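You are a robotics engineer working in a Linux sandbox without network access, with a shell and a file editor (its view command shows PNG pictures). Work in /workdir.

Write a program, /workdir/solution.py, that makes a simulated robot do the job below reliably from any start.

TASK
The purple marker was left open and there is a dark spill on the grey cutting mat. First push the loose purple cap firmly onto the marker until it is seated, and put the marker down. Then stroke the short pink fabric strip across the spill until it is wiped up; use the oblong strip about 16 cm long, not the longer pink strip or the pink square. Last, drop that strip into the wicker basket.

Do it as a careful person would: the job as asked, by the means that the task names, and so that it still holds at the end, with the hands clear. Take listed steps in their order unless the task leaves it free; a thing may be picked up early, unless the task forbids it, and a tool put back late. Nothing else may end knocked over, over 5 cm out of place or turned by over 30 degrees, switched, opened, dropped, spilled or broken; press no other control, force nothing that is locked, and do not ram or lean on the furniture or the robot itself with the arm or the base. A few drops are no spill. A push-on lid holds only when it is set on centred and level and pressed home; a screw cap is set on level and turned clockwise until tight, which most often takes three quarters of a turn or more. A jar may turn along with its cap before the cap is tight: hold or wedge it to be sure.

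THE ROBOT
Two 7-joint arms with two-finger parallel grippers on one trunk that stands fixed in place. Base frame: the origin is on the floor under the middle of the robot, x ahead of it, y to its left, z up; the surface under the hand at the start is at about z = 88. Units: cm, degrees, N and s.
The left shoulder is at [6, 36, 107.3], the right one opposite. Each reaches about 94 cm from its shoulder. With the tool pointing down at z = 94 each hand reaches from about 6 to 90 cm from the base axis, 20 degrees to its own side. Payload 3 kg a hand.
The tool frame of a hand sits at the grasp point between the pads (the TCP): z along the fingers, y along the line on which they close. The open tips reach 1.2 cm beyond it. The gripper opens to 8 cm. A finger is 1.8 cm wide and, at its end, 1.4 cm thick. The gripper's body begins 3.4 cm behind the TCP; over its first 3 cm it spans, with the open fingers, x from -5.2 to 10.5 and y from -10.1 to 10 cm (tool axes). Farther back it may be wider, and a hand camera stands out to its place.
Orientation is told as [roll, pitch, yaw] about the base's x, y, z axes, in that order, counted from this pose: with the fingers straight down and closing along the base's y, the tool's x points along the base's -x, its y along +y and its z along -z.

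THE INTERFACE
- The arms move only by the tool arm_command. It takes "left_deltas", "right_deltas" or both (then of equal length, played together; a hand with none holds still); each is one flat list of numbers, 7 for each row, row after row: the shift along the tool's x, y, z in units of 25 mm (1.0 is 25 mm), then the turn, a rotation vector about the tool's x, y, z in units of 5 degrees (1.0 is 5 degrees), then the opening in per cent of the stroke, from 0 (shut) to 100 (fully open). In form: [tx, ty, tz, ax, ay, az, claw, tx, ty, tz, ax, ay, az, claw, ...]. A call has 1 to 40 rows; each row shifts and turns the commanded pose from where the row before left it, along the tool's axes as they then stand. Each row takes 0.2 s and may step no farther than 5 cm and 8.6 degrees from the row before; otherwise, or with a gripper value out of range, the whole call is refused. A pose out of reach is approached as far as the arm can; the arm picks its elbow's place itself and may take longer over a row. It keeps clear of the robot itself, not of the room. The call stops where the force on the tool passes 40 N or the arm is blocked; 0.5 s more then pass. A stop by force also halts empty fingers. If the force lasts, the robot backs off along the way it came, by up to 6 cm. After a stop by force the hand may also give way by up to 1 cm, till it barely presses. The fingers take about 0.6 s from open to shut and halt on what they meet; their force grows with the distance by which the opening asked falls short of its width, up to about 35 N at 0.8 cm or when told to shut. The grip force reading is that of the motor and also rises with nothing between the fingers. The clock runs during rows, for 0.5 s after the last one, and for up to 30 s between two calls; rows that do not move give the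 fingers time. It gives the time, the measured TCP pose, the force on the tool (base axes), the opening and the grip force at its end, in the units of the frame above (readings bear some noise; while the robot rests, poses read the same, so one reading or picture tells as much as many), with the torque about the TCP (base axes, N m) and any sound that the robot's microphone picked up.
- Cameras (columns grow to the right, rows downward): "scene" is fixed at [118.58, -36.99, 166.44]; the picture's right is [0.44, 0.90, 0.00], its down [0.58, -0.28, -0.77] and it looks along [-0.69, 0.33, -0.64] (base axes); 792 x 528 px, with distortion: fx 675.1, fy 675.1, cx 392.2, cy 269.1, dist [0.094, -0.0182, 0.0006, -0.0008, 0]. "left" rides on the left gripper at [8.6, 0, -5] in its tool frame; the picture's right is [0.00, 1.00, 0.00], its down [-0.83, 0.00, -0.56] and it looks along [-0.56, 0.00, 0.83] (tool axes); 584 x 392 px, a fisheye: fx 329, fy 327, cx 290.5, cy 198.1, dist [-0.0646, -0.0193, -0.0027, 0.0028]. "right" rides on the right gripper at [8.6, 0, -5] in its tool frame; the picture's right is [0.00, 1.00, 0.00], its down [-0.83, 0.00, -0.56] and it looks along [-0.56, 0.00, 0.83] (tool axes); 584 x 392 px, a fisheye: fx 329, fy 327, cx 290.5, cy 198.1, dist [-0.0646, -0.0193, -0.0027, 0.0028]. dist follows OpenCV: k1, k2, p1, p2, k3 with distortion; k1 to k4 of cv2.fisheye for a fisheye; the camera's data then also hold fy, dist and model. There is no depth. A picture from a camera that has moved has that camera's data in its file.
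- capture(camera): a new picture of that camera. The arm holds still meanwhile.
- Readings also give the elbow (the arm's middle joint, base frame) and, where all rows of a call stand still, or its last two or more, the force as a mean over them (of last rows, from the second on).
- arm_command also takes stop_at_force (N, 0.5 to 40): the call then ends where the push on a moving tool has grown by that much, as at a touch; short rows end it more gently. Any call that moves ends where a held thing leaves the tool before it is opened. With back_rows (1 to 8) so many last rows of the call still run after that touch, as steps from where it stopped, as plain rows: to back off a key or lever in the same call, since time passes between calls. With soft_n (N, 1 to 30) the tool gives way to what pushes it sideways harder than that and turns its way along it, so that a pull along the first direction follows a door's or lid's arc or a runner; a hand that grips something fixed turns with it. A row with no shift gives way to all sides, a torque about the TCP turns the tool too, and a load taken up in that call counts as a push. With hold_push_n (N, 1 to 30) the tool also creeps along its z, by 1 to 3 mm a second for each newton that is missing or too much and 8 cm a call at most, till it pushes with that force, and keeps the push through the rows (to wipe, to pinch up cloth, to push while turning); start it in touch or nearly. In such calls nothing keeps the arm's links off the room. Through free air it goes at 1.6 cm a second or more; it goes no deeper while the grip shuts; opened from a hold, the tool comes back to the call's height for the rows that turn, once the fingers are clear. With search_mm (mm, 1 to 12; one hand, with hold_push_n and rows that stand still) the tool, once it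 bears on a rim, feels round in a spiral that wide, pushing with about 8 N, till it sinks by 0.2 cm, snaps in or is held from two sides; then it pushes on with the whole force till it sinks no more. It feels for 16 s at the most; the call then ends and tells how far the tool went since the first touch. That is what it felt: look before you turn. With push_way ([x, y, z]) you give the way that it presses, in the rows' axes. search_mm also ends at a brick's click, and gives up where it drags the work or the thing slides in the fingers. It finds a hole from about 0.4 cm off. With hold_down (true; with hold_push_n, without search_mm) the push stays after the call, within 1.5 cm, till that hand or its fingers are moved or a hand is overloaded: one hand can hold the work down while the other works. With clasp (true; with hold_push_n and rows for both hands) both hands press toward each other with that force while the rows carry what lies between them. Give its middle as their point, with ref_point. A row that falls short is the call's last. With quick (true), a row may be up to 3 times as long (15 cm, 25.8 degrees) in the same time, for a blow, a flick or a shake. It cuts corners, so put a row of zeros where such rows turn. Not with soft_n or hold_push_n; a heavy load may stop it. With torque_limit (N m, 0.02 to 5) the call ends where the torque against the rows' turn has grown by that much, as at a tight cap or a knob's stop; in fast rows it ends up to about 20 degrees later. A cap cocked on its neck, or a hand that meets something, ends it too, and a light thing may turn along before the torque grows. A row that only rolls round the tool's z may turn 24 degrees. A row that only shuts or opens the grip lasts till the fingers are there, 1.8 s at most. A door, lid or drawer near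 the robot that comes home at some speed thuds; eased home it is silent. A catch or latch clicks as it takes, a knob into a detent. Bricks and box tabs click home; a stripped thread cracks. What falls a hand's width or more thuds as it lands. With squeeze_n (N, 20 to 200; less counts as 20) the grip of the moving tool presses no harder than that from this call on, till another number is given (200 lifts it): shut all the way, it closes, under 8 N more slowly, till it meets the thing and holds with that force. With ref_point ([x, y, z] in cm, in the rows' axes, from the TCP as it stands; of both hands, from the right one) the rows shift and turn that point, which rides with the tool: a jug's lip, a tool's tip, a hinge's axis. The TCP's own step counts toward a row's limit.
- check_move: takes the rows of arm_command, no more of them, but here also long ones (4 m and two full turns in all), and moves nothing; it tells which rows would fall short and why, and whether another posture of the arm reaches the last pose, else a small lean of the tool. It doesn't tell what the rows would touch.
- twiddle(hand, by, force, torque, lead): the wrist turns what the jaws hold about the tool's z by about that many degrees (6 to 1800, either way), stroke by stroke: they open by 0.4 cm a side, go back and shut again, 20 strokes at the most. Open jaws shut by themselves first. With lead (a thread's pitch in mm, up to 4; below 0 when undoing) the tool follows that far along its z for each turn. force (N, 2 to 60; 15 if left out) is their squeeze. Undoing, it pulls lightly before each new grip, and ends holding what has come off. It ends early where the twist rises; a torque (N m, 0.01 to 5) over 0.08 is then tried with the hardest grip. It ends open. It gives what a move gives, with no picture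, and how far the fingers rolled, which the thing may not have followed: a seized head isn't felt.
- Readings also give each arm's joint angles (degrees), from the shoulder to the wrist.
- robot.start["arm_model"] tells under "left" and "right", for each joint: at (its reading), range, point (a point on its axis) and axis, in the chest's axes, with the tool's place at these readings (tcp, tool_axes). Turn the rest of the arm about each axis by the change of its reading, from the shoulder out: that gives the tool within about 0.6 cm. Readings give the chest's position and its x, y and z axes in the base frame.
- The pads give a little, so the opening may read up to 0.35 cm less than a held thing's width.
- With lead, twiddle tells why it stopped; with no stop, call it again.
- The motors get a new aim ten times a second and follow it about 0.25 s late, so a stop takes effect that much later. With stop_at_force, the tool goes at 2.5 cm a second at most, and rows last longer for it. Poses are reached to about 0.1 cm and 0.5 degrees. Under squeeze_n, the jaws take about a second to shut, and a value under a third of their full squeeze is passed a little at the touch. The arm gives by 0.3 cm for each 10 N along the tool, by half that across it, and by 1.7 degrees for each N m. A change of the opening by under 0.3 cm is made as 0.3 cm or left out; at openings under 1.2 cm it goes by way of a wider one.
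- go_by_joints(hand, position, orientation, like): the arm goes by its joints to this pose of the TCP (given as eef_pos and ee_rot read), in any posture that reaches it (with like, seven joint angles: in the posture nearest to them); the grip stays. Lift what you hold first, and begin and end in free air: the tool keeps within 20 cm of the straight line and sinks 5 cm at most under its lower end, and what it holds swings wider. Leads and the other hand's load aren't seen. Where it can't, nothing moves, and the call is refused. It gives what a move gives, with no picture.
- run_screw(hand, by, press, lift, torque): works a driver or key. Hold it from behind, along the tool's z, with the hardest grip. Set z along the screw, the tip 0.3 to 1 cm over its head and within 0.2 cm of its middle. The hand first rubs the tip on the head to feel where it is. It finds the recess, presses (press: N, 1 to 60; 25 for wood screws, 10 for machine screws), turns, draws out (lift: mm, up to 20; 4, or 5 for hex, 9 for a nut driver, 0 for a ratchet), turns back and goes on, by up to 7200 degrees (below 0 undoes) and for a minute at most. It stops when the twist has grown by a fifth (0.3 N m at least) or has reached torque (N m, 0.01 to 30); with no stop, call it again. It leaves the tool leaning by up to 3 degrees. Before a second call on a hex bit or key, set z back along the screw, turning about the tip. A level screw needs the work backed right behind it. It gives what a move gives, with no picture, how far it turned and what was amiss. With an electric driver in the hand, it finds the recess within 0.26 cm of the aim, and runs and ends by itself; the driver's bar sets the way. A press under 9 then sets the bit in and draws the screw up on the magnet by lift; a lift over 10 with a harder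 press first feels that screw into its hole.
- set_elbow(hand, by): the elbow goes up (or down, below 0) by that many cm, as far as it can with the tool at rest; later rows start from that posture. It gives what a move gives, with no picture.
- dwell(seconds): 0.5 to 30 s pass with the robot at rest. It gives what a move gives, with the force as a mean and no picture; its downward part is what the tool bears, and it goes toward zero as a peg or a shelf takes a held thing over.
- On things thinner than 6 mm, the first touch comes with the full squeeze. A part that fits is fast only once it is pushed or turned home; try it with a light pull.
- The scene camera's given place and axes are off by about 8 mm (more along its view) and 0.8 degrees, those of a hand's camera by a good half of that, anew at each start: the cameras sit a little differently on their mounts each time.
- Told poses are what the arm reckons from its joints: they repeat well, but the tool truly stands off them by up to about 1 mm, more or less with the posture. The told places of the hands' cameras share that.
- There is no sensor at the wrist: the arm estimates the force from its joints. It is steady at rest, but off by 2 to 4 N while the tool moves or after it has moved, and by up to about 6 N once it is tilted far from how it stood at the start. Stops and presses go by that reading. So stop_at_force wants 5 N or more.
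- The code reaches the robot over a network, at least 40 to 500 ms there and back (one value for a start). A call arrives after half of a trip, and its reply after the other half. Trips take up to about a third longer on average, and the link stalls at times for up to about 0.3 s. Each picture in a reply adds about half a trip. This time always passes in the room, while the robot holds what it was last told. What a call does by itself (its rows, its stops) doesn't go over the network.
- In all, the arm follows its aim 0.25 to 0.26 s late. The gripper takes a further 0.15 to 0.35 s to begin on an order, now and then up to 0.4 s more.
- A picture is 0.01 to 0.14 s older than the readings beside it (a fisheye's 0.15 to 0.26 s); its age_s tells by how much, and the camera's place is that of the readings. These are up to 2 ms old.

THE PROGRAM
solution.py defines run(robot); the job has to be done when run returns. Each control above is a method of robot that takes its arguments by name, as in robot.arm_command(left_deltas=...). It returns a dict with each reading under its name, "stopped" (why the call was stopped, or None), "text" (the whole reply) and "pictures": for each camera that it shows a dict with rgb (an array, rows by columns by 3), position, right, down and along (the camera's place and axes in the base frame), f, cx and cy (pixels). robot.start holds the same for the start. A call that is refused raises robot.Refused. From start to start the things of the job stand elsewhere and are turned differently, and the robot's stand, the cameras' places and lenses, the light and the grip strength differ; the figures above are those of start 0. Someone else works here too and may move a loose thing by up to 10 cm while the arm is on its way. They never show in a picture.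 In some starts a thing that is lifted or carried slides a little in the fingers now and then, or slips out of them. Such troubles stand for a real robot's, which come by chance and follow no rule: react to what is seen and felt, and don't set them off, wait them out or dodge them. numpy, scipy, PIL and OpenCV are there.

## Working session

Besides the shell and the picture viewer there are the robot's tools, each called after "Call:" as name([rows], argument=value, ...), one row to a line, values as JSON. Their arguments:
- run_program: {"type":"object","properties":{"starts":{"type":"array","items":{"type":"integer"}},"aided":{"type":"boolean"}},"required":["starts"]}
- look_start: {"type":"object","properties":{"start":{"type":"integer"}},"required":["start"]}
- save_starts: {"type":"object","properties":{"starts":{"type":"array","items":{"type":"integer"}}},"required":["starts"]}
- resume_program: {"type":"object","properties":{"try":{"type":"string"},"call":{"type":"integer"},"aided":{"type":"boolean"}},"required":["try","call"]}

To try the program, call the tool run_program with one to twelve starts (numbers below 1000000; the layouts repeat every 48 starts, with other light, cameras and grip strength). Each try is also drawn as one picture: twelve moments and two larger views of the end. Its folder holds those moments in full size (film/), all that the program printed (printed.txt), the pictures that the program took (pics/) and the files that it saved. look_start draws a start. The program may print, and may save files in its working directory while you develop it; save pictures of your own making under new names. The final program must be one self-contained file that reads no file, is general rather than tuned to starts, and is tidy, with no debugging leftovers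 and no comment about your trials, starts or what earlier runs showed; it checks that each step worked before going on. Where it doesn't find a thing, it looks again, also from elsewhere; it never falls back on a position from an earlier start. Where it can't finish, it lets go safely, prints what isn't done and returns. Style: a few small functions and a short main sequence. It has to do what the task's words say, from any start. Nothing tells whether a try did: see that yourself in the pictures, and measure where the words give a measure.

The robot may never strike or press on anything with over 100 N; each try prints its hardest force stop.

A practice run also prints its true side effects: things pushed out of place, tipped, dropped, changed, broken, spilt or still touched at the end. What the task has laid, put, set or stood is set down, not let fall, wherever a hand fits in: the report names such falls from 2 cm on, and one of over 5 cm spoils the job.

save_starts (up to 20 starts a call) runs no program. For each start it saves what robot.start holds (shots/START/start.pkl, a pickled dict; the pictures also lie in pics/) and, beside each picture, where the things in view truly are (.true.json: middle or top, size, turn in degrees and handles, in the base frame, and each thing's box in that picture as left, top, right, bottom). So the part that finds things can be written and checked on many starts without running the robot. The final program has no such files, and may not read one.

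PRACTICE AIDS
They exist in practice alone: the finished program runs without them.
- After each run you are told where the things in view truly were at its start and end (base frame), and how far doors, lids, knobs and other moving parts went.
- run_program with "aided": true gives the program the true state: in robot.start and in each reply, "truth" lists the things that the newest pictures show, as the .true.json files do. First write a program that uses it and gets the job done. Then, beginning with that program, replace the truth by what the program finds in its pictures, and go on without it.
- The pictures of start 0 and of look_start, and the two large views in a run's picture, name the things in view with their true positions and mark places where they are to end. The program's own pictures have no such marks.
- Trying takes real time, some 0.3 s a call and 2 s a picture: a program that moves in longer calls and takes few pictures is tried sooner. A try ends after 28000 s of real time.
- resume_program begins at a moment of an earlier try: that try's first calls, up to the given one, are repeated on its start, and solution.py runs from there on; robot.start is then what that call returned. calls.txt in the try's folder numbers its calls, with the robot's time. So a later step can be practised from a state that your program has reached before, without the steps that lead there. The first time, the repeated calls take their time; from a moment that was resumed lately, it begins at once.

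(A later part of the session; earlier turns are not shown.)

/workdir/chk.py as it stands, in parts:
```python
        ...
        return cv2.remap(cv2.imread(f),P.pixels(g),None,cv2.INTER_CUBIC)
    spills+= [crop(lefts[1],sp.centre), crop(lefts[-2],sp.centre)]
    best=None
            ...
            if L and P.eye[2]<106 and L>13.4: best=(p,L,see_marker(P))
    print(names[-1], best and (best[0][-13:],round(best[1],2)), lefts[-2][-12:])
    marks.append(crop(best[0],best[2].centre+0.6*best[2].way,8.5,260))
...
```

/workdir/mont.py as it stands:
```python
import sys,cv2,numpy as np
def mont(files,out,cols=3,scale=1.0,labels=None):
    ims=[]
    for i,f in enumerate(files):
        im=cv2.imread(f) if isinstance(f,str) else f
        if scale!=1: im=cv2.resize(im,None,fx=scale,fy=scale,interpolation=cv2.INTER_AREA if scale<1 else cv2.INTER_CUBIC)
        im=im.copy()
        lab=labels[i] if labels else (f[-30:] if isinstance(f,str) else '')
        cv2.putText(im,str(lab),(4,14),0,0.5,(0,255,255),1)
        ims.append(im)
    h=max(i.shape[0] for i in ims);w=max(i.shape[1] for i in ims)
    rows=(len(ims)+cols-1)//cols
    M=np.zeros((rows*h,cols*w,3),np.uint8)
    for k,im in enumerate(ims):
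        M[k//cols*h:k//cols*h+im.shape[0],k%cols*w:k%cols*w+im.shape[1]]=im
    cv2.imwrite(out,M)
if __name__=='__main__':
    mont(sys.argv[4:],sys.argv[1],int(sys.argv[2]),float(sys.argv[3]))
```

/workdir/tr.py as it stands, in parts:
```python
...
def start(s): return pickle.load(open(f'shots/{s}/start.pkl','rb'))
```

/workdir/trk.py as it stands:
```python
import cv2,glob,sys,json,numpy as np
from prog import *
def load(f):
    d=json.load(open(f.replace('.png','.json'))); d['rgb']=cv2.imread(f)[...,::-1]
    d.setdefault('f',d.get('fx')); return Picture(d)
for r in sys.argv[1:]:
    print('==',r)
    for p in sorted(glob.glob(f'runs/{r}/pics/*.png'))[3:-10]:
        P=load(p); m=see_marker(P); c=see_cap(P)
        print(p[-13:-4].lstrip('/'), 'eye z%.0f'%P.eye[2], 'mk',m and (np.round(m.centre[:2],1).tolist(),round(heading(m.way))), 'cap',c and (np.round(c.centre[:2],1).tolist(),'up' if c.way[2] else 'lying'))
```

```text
start 20169: the program ran to its end; ended at 234 s after 123 calls; force stops 0; side effects: none; picture: runs/039_start20169/film.png
truly, at the start (base frame, cm): purple fabric marker middle [40.0, 7.8, 88.5], turned -85.0 degrees; short pink fabric strip middle [76.7, 14.0, 88.3], its own corners [[73.5, 21.9, 88.3], [73.6, 5.9, 88.3], [79.9, 6.0, 88.3], [79.8, 22.1, 88.3]], 100% lying open; wicker basket middle [46.4, -43.5, 93.5], turned 113.0 degrees; thread tension dial middle [74.3, -31.8, 112.3], turned to 90.0 degrees (shut 0.0, open 180.0); thread take-up lever middle [75.8, -35.3, 114.1], slid to 0.0 (shut -0.1, open 4.0); start and stop key middle [74.8, -31.1, 105.5], slid to -0.0 (shut 0.0, open 0.3); backstitch key middle [75.0, -33.5, 105.5], slid to -0.0 (shut 0.0, open 0.3); needle bar middle [79.1, -32.4,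 102.9], slid to 0.0 (shut 0.0, open 3.0); presser bar middle [80.8, -32.2, 102.3], slid to 0.8 (shut 0.0, open 0.8); bobbin cover middle [72.6, -32.9, 95.5], slid to 0.0 (shut 0.0, open 3.4); sewing speed slider middle [75.8, -48.1, 112.6], slid to 0.0 (shut 0.0, open 4.4); bobbin middle [74.5, -32.7, 94.7], turned -85.0 degrees; presser foot middle [80.3, -32.2, 97.3], slid to -0.0 (shut 0.0, open 0.4); purple marker cap middle [34.7, 17.4, 89.8], turned -85.0 degrees; pink flower square middle [57.5, -28.8, 88.0], its own corners [[52.0, -22.9, 88.0], [51.6, -34.2, 88.0], [62.9, -34.7, 88.0], [63.3, -23.4, 88.0]], 100% lying open; bobbin middle [69.6, -19.1, 88.6], turned -85.0 degrees
truly, at the end (base frame, cm): purple fabric marker middle [37.5, 7.1, 88.6], turned -85.0 degrees; short pink fabric strip middle [46.6, -43.4, 89.5], its own corners [[42.6, -42.3, 88.9], [42.5, -44.2, 89.8], [44.8, -47.1, 88.9], [48.6, -41.2, 88.8]], 35% lying open; wicker basket middle [46.4, -43.5, 93.5], turned 113.0 degrees; sewing speed slider middle [75.8, -48.1, 112.6], slid to 0.0 (shut 0.0, open 4.4); thread take-up lever middle [75.8, -35.3, 114.1], slid to 0.0 (shut -0.1, open 4.0); thread tension dial middle [74.3, -31.8, 112.3], turned to 90.0 degrees (shut 0.0, open 180.0); green dotted scrap middle [48.3, -48.1, 88.8], its own corners [[52.6, -48.6, 88.8], [47.3, -44.0, 88.8], [44.0, -47.7, 88.8], [49.3, -52.3, 88.8]], 100% lying open; red dotted scrap middle [43.4, -39.2, 88.8], its own corners [[45.3, -43.2, 88.8], [46.5, -36.3, 88.8], [41.7, -35.3, 88.8], [40.4, -42.2, 88.8]], 100% lying open; backstitch key middle [75.0, -33.5, 105.5], slid to -0.0 (shut 0.0, open 0.3); start and stop key middle [74.8, -31.1, 105.5], slid to -0.0 (shut 0.0, open 0.3); stitch length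 dial middle [75.0, -60.2, 103.0], turned to 60.0 degrees (shut 0.0, open 180.0); pink flower square middle [57.5, -28.8, 88.0], its own corners [[52.0, -22.9, 88.0], [51.6, -34.2, 88.0], [62.9, -34.7, 88.0], [63.3, -23.4, 88.0]], 100% lying open; feed dog switch middle [72.0, -43.5, 92.8], slid to 0.0 (shut 0.0, open 2.0); bobbin cover middle [72.6, -32.9, 95.5], slid to 0.0 (shut 0.0, open 3.4); bobbin winder shaft middle [81.5, -59.2, 117.4], turned to 0.0 degrees (shut 0.0, open 360.0); thread spool middle [84.2, -51.5, 119.8], turned -85.0 degrees
truly, parts that move: thread tension dial turns from 0 (shut) to 180 (open) degrees: 90 at the start, 90 to 90 on the way, 90 at the end; thread take-up lever slides from -1 (shut) to 40 (open) mm: 0 at the start, 0 to 0 on the way, 0 at the end; start and stop key slides from 0 (shut) to 3 (open) mm: -0 at the start, -0 to -0 on the way, -0 at the end; backstitch key slides from 0 (shut) to 3 (open) mm: -0 at the start, -0 to -0 on the way, -0 at the end; needle bar slides from 0 (shut) to 30 (open) mm: 0 at the start, 0 to 0 on the way, 0 at the end; presser bar slides from 0 (shut) to 8 (open) mm: 8 at the start, 8 to 8 on the way, 8 at the end; bobbin cover slides from 0 (shut) to 34 (open) mm: 0 at the start, 0 to 0 on the way, 0 at the end; sewing speed slider slides from 0 (shut) to 44 (open) mm: 0 at the start, 0 to 0 on the way, 0 at the end
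Trying to cap the marker and put it down: the cap did not snap on.
Done.
```

```bash
cd /workdir && python3 chk.py 039 && python3 trk.py 039_start20169 039_start14417 039_start11527 039_start13453 | grep -v "mk None cap None"; ls runs/039_start20169/pics/*.png | xargs -n1 basename | tr '\n' ' '; sed -n 24,50p runs/039_start20169/calls.txt | tr '\n' ';'
```

```text
10565 ('055_right.png', np.float64(14.02)) 083_left.png
11527 ('072_right.png', np.float64(13.64)) 099_left.png
12492 ('058_right.png', np.float64(14.75)) 085_left.png
13453 ('070_right.png', np.float64(14.99)) 097_left.png
14417 ('073_right.png', np.float64(14.28)) 100_left.png
15389 ('057_right.png', np.float64(14.24)) 085_left.png
16354 ('064_right.png', np.float64(14.58)) 092_left.png
17315 ('059_right.png', np.float64(14.53)) 087_left.png
18262 ('060_right.png', np.float64(14.17)) 088_left.png
19203 ('058_right.png', np.float64(13.91)) 086_left.png
20169 ('106_right.png', np.float64(14.16)) 130_left.png
9620 ('058_right.png', np.float64(14.73)) 013_left.png
== 039_start20169
003_left eye z129 mk ([39.5, 7.2], 5) cap ([34.0, 16.9], 'up')
007_left eye z108 mk ([40.2, 7.3], 4) cap ([34.5, 17.1], 'up')
009_left eye z101 mk ([40.0, 7.3], 5) cap ([34.3, 17.1], 'up')
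013_left eye z96 mk None cap ([34.6, 17.1], 'up')
019_right eye z129 mk ([40.2, 7.9], 6) cap None
022_right eye z108 mk ([40.6, 7.8], 5) cap None
024_right eye z102 mk ([40.6, 7.8], 5) cap None
028_right eye z95 mk ([40.9, 7.8], 5) cap None
037_left eye z110 mk None cap ([55.4, -23.2], 'up')
059_left eye z108 mk ([40.3, 7.2], 5) cap ([34.5, 16.9], 'up')
062_left eye z102 mk ([40.4, 7.2], 5) cap ([34.5, 17.0], 'up')
065_left eye z96 mk None cap ([34.7, 17.1], 'up')
074_right eye z108 mk ([40.9, 7.7], 5) cap None
077_right eye z102 mk ([40.9, 7.7], 5) cap None
080_right eye z94 mk ([41.3, 7.8], 6) cap None
089_left eye z110 mk None cap ([55.4, -25.2], 'lying')
106_right eye z104 mk ([38.3, 7.1], 6) cap None
== 039_start14417
004_left eye z129 mk ([40.0, 13.3], 1) cap ([35.2, 23.2], 'up')
007_left eye z108 mk ([40.1, 13.5], 0) cap ([35.2, 23.4], 'up')
010_left eye z101 mk ([40.1, 13.6], 0) cap ([35.1, 23.5], 'up')
013_left eye z96 mk ([40.3, 13.7], 2) cap ([35.0, 23.5], 'up')
020_right eye z129 mk ([39.6, 14.2], 2) cap None
023_right eye z108 mk ([39.7, 13.7], 2) cap None
025_right eye z102 mk ([39.8, 13.7], 2) cap None
029_right eye z94 mk ([34.8, 8.6], 1) cap None
034_right eye z129 mk ([34.1, 8.9], 3) cap None
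036_right eye z108 mk ([34.8, 8.7], 2) cap None
039_right eye z108 mk ([34.3, 8.7], 1) cap None
041_right eye z102 mk ([34.4, 8.7], 2) cap None
045_right eye z94 mk ([34.9, 8.8], 1) cap None
053_left eye z110 mk None cap ([57.2, -20.9], 'up')
073_right eye z104 mk ([37.5, 13.3], 2) cap None
== 039_start11527
004_left eye z129 mk ([44.6, 8.5], -4) cap ([41.0, 18.9], 'up')
007_left eye z108 mk ([44.8, 8.8], -6) cap ([41.0, 19.0], 'up')
010_left eye z102 mk ([44.8, 8.9], -6) cap ([41.0, 19.1], 'up')
013_left eye z96 mk ([44.7, 9.0], -6) cap ([40.8, 19.1], 'up')
020_right eye z129 mk ([44.4, 7.6], -4) cap None
023_right eye z108 mk ([44.6, 8.2], -5) cap None
025_right eye z102 mk ([44.6, 8.3], -5) cap None
029_right eye z95 mk ([44.5, 8.4], -5) cap None
035_right eye z129 mk ([43.8, 7.7], -4) cap None
037_right eye z108 mk ([44.0, 8.4], -4) cap None
040_right eye z102 mk ([44.0, 8.4], -5) cap None
044_right eye z95 mk ([44.0, 8.5], -5) cap None
053_left eye z110 mk None cap ([56.2, -21.1], 'lying')
072_right eye z104 mk ([42.4, 8.4], -4) cap None
== 039_start13453
004_left eye z129 mk ([41.2, 5.2], 2) cap ([36.2, 15.1], 'up')
007_left eye z108 mk ([41.3, 5.1], 1) cap ([36.3, 15.0], 'up')
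010_left eye z102 mk ([41.5, 5.0], 1) cap ([36.3, 15.1], 'up')
014_left eye z96 mk ([41.8, 4.9], 2) cap ([36.4, 15.1], 'up')
020_right eye z129 mk ([40.7, 6.0], 3) cap None
023_right eye z108 mk ([40.4, 5.0], 2) cap None
025_right eye z102 mk ([40.5, 5.2], 2) cap None
029_right eye z94 mk None cap ([49.7, 6.3], 'lying')
035_right eye z129 mk ([40.7, 5.6], 32) cap None
038_right eye z108 mk ([40.4, 4.6], 32) cap None
040_right eye z102 mk ([40.5, 4.8], 32) cap None
070_right eye z104 mk ([38.2, 9.2], 3) cap None
000_left.png 000_right.png 000_scene.png 003_left.png 007_left.png 009_left.png 013_left.png 019_right.png 022_right.png 024_right.png 028_right.png 037_left.png 059_left.png 062_left.png 065_left.png 072_right.png 074_right.png 077_right.png 080_right.png 089_left.png 106_right.png 110_left.png 112_left.png 114_left.png 130_left.png 132_left.png 136_right.png 138_right.png 140_right.png 147_right.png 152_right.png 24 31.5 s arm_command;25 32.7 s arm_command;26 33.5 s arm_command;27 36.6 s arm_command;28 40.2 s arm_command;29 42.6 s arm_command;30 42.7 s capture;31 44.3 s arm_command;32 46.1 s arm_command;33 47.7 s arm_command;34 50.8 s arm_command;35 54.2 s arm_command;36 56.1 s arm_command;37 57.3 s arm_command;38 58.8 s arm_command;39 63.2 s arm_command;40 67.4 s arm_command;41 69.7 s arm_command;42 71.0 s arm_command;43 72.2 s arm_command;44 76.0 s arm_command;45 76.8 s arm_command;46 79.5 s arm_command;47 79.6 s capture;48 81.6 s arm_command;49 81.7 s capture;50 82.7 s arm_command;
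```

```bash
cd /workdir && sed -i "s/crop(lefts\[-2\],sp.centre)/crop(pics[-7],sp.centre)/; s/lefts\[-2\]\[-12:\]/pics[-7][-13:]/" chk.py && python3 chk.py 039 | tr '\n' ' ' && python3 - <<'EOF'
import cv2,numpy as np
a=[cv2.resize(cv2.imread(f'/workdir/runs/039_start20169/pics/{n}_left.png'),None,fx=1.35,fy=1.35,interpolation=cv2.INTER_CUBIC) for n in ('037','089')]
cv2.imwrite('/workdir/v/d.png',np.hstack(a))
EOF
```

```text
10565 ('055_right.png', np.float64(14.02)) /083_left.png 11527 ('072_right.png', np.float64(13.64)) /099_left.png 12492 ('058_right.png', np.float64(14.75)) /085_left.png 13453 ('070_right.png', np.float64(14.99)) /097_left.png 14417 ('073_right.png', np.float64(14.28)) /100_left.png 15389 ('057_right.png', np.float64(14.24)) /085_left.png 16354 ('064_right.png', np.float64(14.58)) /092_left.png 17315 ('059_right.png', np.float64(14.53)) /087_left.png 18262 ('060_right.png', np.float64(14.17)) /088_left.png 19203 ('058_right.png', np.float64(13.91)) /086_left.png 20169 ('106_right.png', np.float64(14.16)) /130_left.png 9620 ('058_right.png', np.float64(14.73)) 085_right.png 
```

View /workdir/v/a.png

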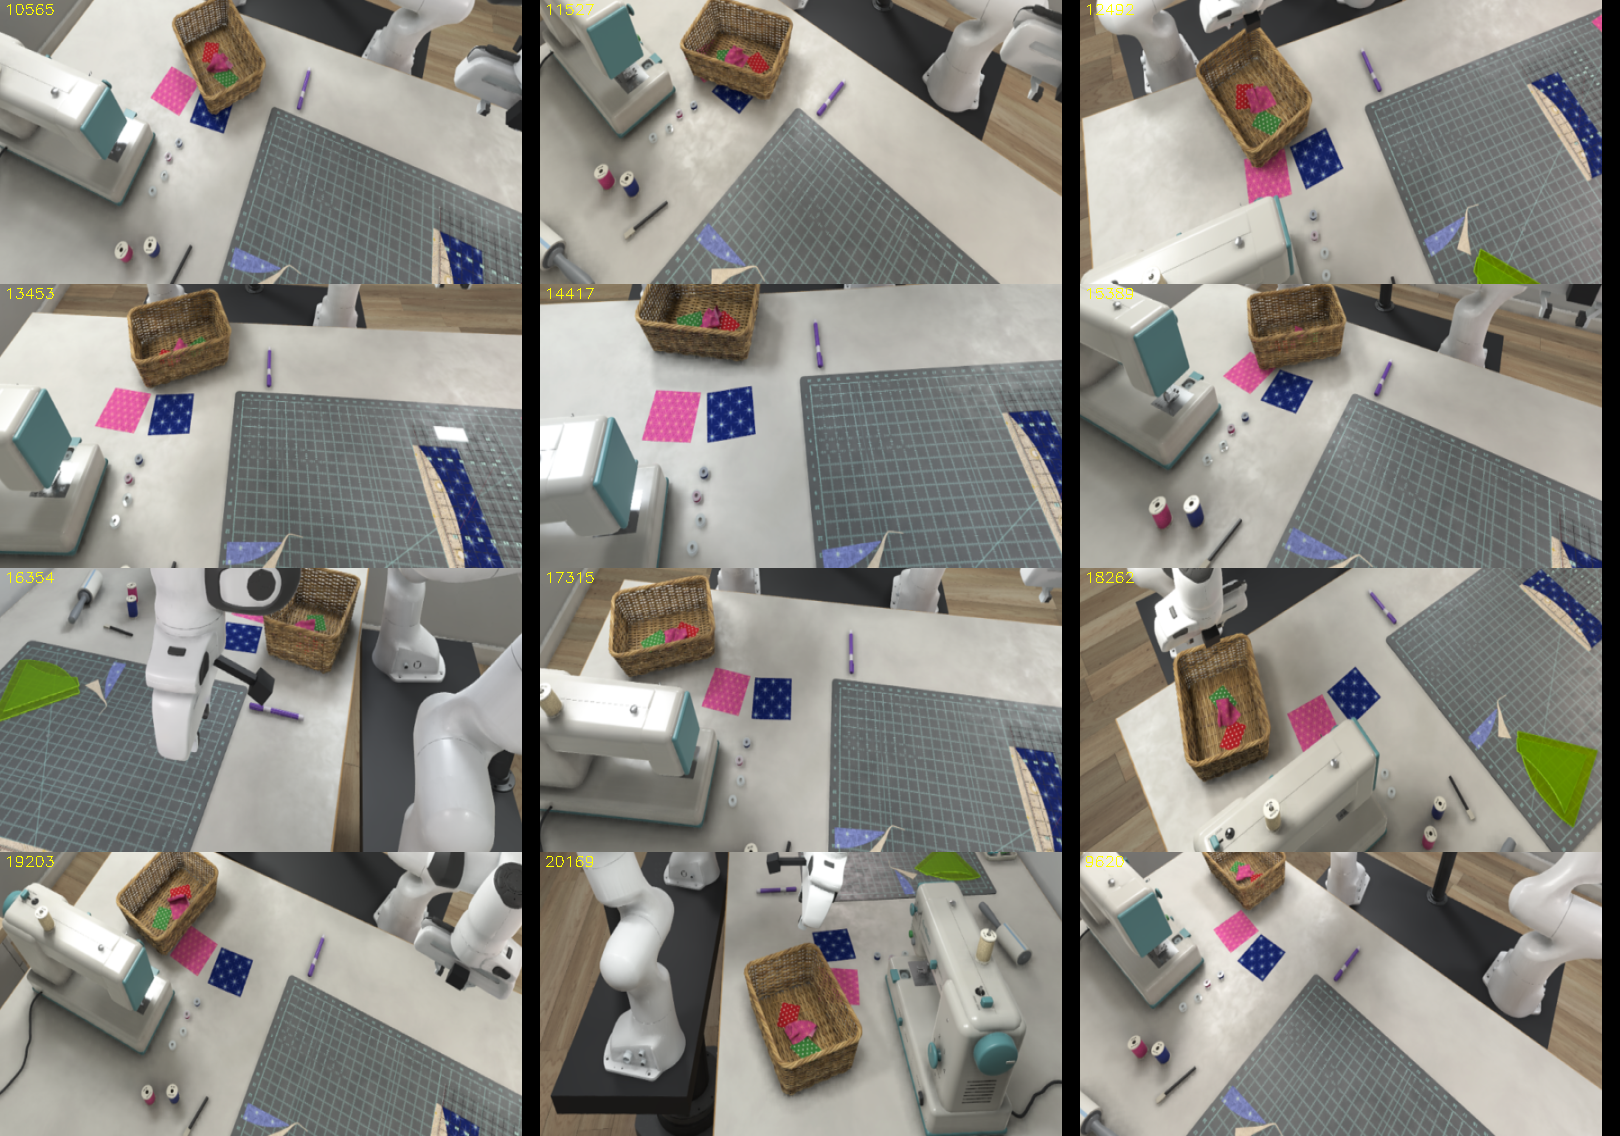

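View /workdir/v/b.png

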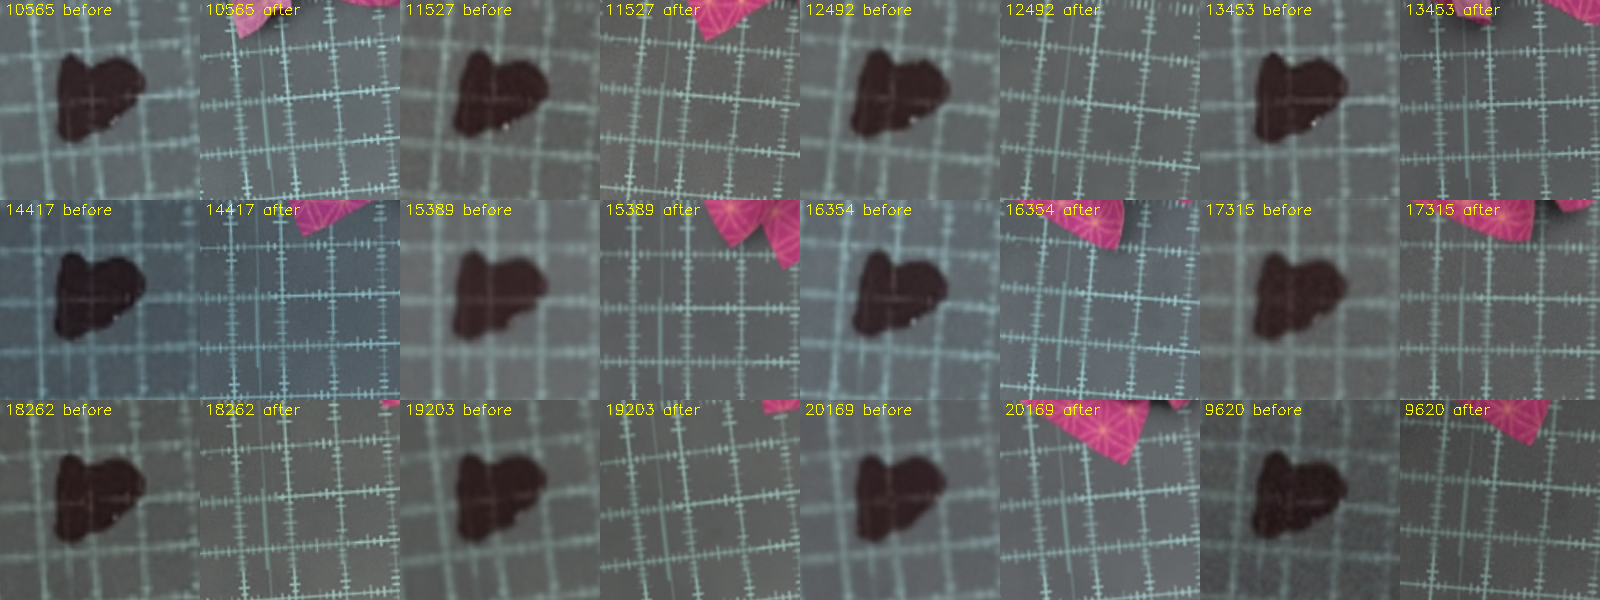

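View /workdir/v/c.png

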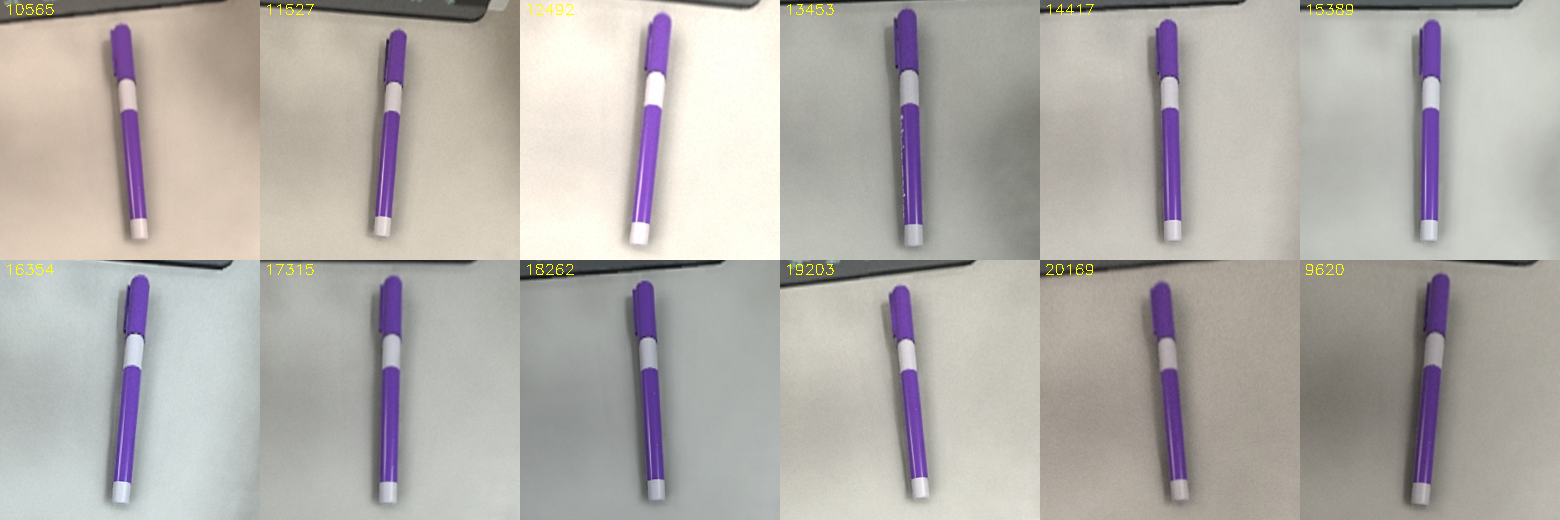

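View /workdir/v/d.png

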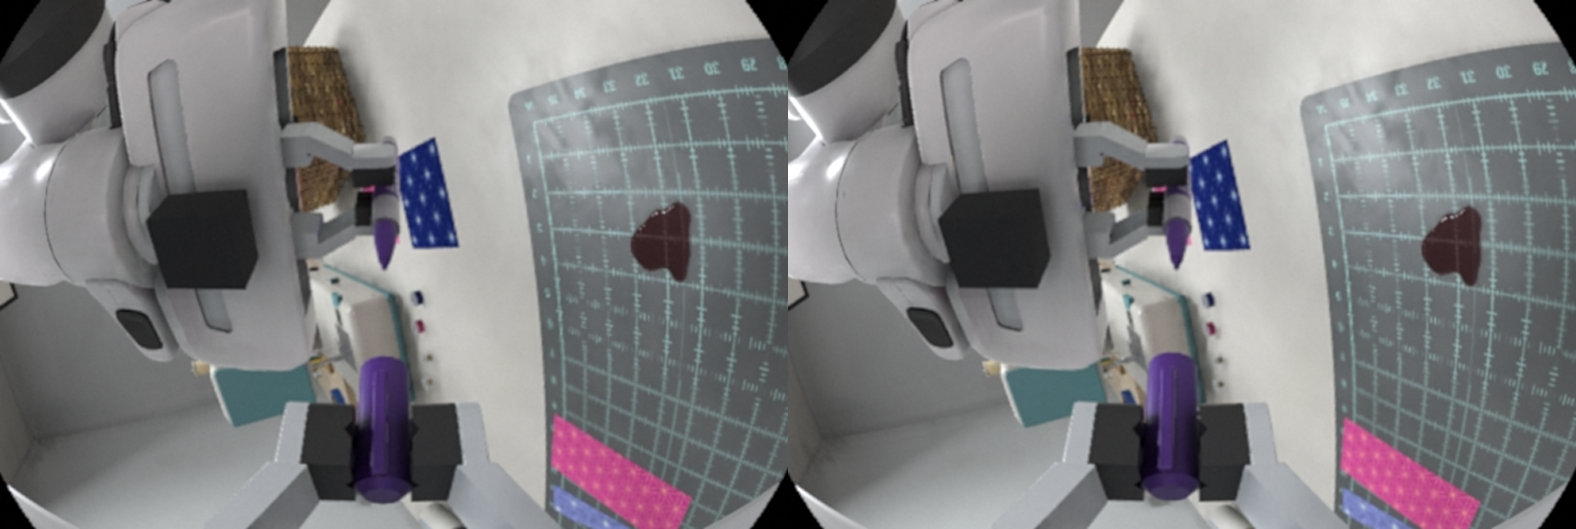

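```bash
cd /workdir && cmp solution.py final_v3.py && cat > solution.py <<'EOF'
def run(robot):
    for k in ("stopped", "left_eef_pos", "left_ee_rot", "left_wrist_force", "right_eef_pos", "right_wrist_force"):
        print(k, robot.start[k])
EOF
```

```text
(no output)
```

Call:
resume_program(try="039_start20169", call=31)

```text
start 20169: the program ran to its end; ended at 44 s after 0 calls; force stops 0; side effects: marker/cap tipped; marker is still touched; marker/cap is still touched; picture: runs/040_start20169/film.png
truly, at the start (base frame, cm): purple fabric marker middle [40.0, 7.8, 88.5], turned -85.0 degrees; short pink fabric strip middle [76.7, 14.0, 88.3], its own corners [[73.5, 21.9, 88.3], [73.6, 5.9, 88.3], [79.9, 6.0, 88.3], [79.8, 22.1, 88.3]], 100% lying open; wicker basket middle [46.4, -43.5, 93.5], turned 113.0 degrees; thread tension dial middle [74.3, -31.8, 112.3], turned to 90.0 degrees (shut 0.0, open 180.0); thread take-up lever middle [75.8, -35.3, 114.1], slid to 0.0 (shut -0.1, open 4.0); start and stop key middle [74.8, -31.1, 105.5], slid to -0.0 (shut 0.0, open 0.3); backstitch key middle [75.0, -33.5, 105.5], slid to -0.0 (shut 0.0, open 0.3); needle bar middle [79.1, -32.4, 102.9], slid to 0.0 (shut 0.0, open 3.0); presser bar middle [80.8, -32.2, 102.3], slid to 0.8 (shut 0.0, open 0.8); bobbin cover middle [72.6, -32.9, 95.5], slid to 0.0 (shut 0.0, open 3.4); sewing speed slider middle [75.8, -48.1, 112.6], slid to 0.0 (shut 0.0, open 4.4); bobbin middle [74.5, -32.7, 94.7], turned -85.0 degrees; presser foot middle [80.3, -32.2, 97.3], slid to -0.0 (shut 0.0, open 0.4); purple marker cap middle [34.7, 17.4, 89.8], turned -85.0 degrees; pink flower square middle [57.5, -28.8, 88.0], its own corners [[52.0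, -22.9, 88.0], [51.6, -34.2, 88.0], [62.9, -34.7, 88.0], [63.3, -23.4, 88.0]], 100% lying open; bobbin middle [69.6, -19.1, 88.6], turned -85.0 degrees
truly, at the end (base frame, cm): purple fabric marker middle [52.1, 10.2, 102.1], turned -10.0 degrees; short pink fabric strip middle [76.7, 14.0, 88.3], its own corners [[73.5, 21.9, 88.3], [73.6, 5.9, 88.3], [79.9, 6.0, 88.3], [79.8, 22.1, 88.3]], 100% lying open; wicker basket middle [46.4, -43.5, 93.5], turned 113.0 degrees; purple marker cap middle [55.0, 17.5, 105.8], turned -95.0 degrees; blue star square middle [56.7, -14.8, 88.0], its own corners [[50.1, -10.1, 88.0], [52.1, -21.4, 88.0], [63.3, -19.5, 88.0], [61.3, -8.3, 88.0]], 100% lying open; blue fabric offcut middle [82.2, 13.6, 88.3], its own corners [[80.4, 18.7, 88.3], [82.1, 6.7, 88.3], [85.7, 7.2, 88.3], [83.7, 13.9, 88.3]], 100% lying open; cream fabric offcut middle [81.6, 19.2, 88.4], its own corners [[78.9, 23.5, 88.4], [79.2, 20.0, 88.4], [86.0, 14.0, 88.3], [88.1, 16.8, 88.3]], 100% lying open; bobbin middle [69.6, -19.1, 88.6], turned -85.0 degrees; bobbin middle [73.9, -20.0, 88.6], turned -85.0 degrees; empty bobbin middle [78.0, -18.4, 88.6], turned -85.0 degrees; pink flower square middle [57.5, -28.8, 88.0], its own corners [[52.0, -22.9, 88.0], [51.6, -34.2, 88.0], [62.9, -34.7, 88.0], [63.3, -23.4, 88.0]], 100% lying open; grey cutting mat middle [76.1, 53.2, 88.1], turned -85.0 degrees; empty bobbin middle [82.2, -19.2, 88.6], turned -85.0 degrees; small lint brush middle [91.9, -4.1, 88.4], turned -5.0 degrees
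truly, parts that move: thread tension dial turns from 0 (shut) to 180 (open) degrees: 90 at the start, 90 to 90 on the way, 90 at the end; thread take-up lever slides from -1 (shut) to 40 (open) mm: 0 at the start, 0 to 0 on the way, 0 at the end; start and stop key slides from 0 (shut) to 3 (open) mm: -0 at the start, -0 to -0 on the way, -0 at the end; backstitch key slides from 0 (shut) to 3 (open) mm: -0 at the start, -0 to -0 on the way, -0 at the end; needle bar slides from 0 (shut) to 30 (open) mm: 0 at the start, 0 to 0 on the way, 0 at the end; presser bar slides from 0 (shut) to 8 (open) mm: 8 at the start, 8 to 8 on the way, 8 at the end; bobbin cover slides from 0 (shut) to 34 (open) mm: 0 at the start, 0 to 0 on the way, 0 at the end; sewing speed slider slides from 0 (shut) to 44 (open) mm: 0 at the start, 0 to 0 on the way, 0 at the end
stopped None
left_eef_pos [55.2, 18.48, 106.25]
left_ee_rot [-66.8, 2.1, -21.8]
left_wrist_force [-2.3, 2.5, 1.0]
right_eef_pos [52.07, 10.02, 102.96]
right_wrist_force [-1.4, 0.8, -1.7]
```

Call:
resume_program(try="039_start20169", call=32)

```text
start 20169: the program ran to its end; ended at 46 s after 0 calls; force stops 0; side effects: marker/cap tipped; marker is still touched; marker/cap is still touched; picture: runs/041_start20169/film.png
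truly, at the start (base frame, cm): purple fabric marker middle [40.0, 7.8, 88.5], turned -85.0 degrees; short pink fabric strip middle [76.7, 14.0, 88.3], its own corners [[73.5, 21.9, 88.3], [73.6, 5.9, 88.3], [79.9, 6.0, 88.3], [79.8, 22.1, 88.3]], 100% lying open; wicker basket middle [46.4, -43.5, 93.5], turned 113.0 degrees; thread tension dial middle [74.3, -31.8, 112.3], turned to 90.0 degrees (shut 0.0, open 180.0); thread take-up lever middle [75.8, -35.3, 114.1], slid to 0.0 (shut -0.1, open 4.0); start and stop key middle [74.8, -31.1, 105.5], slid to -0.0 (shut 0.0, open 0.3); backstitch key middle [75.0, -33.5, 105.5], slid to -0.0 (shut 0.0, open 0.3); needle bar middle [79.1, -32.4, 102.9], slid to 0.0 (shut 0.0, open 3.0); presser bar middle [80.8, -32.2, 102.3], slid to 0.8 (shut 0.0, open 0.8); bobbin cover middle [72.6, -32.9, 95.5], slid to 0.0 (shut 0.0, open 3.4); sewing speed slider middle [75.8, -48.1, 112.6], slid to 0.0 (shut 0.0, open 4.4); bobbin middle [74.5, -32.7, 94.7], turned -85.0 degrees; presser foot middle [80.3, -32.2, 97.3], slid to -0.0 (shut 0.0, open 0.4); purple marker cap middle [34.7, 17.4, 89.8], turned -85.0 degrees; pink flower square middle [57.5, -28.8, 88.0], its own corners [[52.0, -22.9, 88.0], [51.6, -34.2, 88.0], [62.9, -34.7, 88.0], [63.3, -23.4, 88.0]], 100% lying open; bobbin middle [69.6, -19.1, 88.6], turned -85.0 degrees
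truly, at the end (base frame, cm): purple fabric marker middle [52.2, 10.2, 102.1], turned -10.0 degrees; short pink fabric strip middle [76.7, 14.0, 88.3], its own corners [[73.5, 21.9, 88.3], [73.6, 5.9, 88.3], [79.9, 6.0, 88.3], [79.8, 22.1, 88.3]], 100% lying open; wicker basket middle [46.4, -43.5, 93.5], turned 113.0 degrees; purple marker cap middle [54.6, 16.3, 105.2], turned -96.0 degrees; blue star square middle [56.7, -14.8, 88.0], its own corners [[50.1, -10.1, 88.0], [52.1, -21.4, 88.0], [63.3, -19.5, 88.0], [61.3, -8.3, 88.0]], 100% lying open; blue fabric offcut middle [82.2, 13.6, 88.3], its own corners [[80.4, 18.7, 88.3], [82.1, 6.7, 88.3], [85.7, 7.2, 88.3], [83.7, 13.9, 88.3]], 100% lying open; cream fabric offcut middle [81.6, 19.2, 88.4], its own corners [[78.9, 23.5, 88.4], [79.2, 20.0, 88.4], [86.0, 14.0, 88.3], [88.1, 16.8, 88.3]], 100% lying open; bobbin middle [69.6, -19.1, 88.6], turned -85.0 degrees; bobbin middle [73.9, -20.0, 88.6], turned -85.0 degrees; empty bobbin middle [78.0, -18.4, 88.6], turned -85.0 degrees; pink flower square middle [57.5, -28.8, 88.0], its own corners [[52.0, -22.9, 88.0], [51.6, -34.2, 88.0], [62.9, -34.7, 88.0], [63.3, -23.4, 88.0]], 100% lying open
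truly, parts that move: thread tension dial turns from 0 (shut) to 180 (open) degrees: 90 at the start, 90 to 90 on the way, 90 at the end; thread take-up lever slides from -1 (shut) to 40 (open) mm: 0 at the start, 0 to 0 on the way, 0 at the end; start and stop key slides from 0 (shut) to 3 (open) mm: -0 at the start, -0 to -0 on the way, -0 at the end; backstitch key slides from 0 (shut) to 3 (open) mm: -0 at the start, -0 to -0 on the way, -0 at the end; needle bar slides from 0 (shut) to 30 (open) mm: 0 at the start, 0 to 0 on the way, 0 at the end; presser bar slides from 0 (shut) to 8 (open) mm: 8 at the start, 8 to 8 on the way, 8 at the end; bobbin cover slides from 0 (shut) to 34 (open) mm: 0 at the start, 0 to 0 on the way, 0 at the end; sewing speed slider slides from 0 (shut) to 44 (open) mm: 0 at the start, 0 to 0 on the way, 0 at the end
stopped stopped in row 5 (left hand): the force on the tool changed by as much as was asked; the commanded pose now lies on the row's line, as far along as the tool got
left_eef_pos [54.78, 17.32, 105.69]
left_ee_rot [-66.6, 1.6, -21.9]
left_wrist_force [0.2, -0.1, 2.0]
right_eef_pos [52.1, 9.99, 102.95]
right_wrist_force [-1.5, 0.8, -1.5]
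```

```bash
cd /workdir && cp final_v3.py solution.py && python3 -c "import solution; print('restored')"
```

```text
restored
```

```bash
cd /workdir && cmp solution.py runs/039_start20169/solution.py && cmp solution.py runs/038_start7001/solution.py && echo "solution.py is the tested file"; grep -c -i "truth\|open(\|dbg" solution.py; cat runs/03[89]_start*/printed.txt | sort | uniq -c; grep -l slipped runs/03[89]_start*/printed.txt | wc -l
```

```text
solution.py is the tested file
0
     24 Done.
      9 Trying to cap the marker and put it down: a held thing slipped out of the fingers.
      3 Trying to cap the marker and put it down: it is not between the fingers.
      2 Trying to cap the marker and put it down: it lay where the hand could not take it.
      1 Trying to cap the marker and put it down: the cap did not snap on.
6
```

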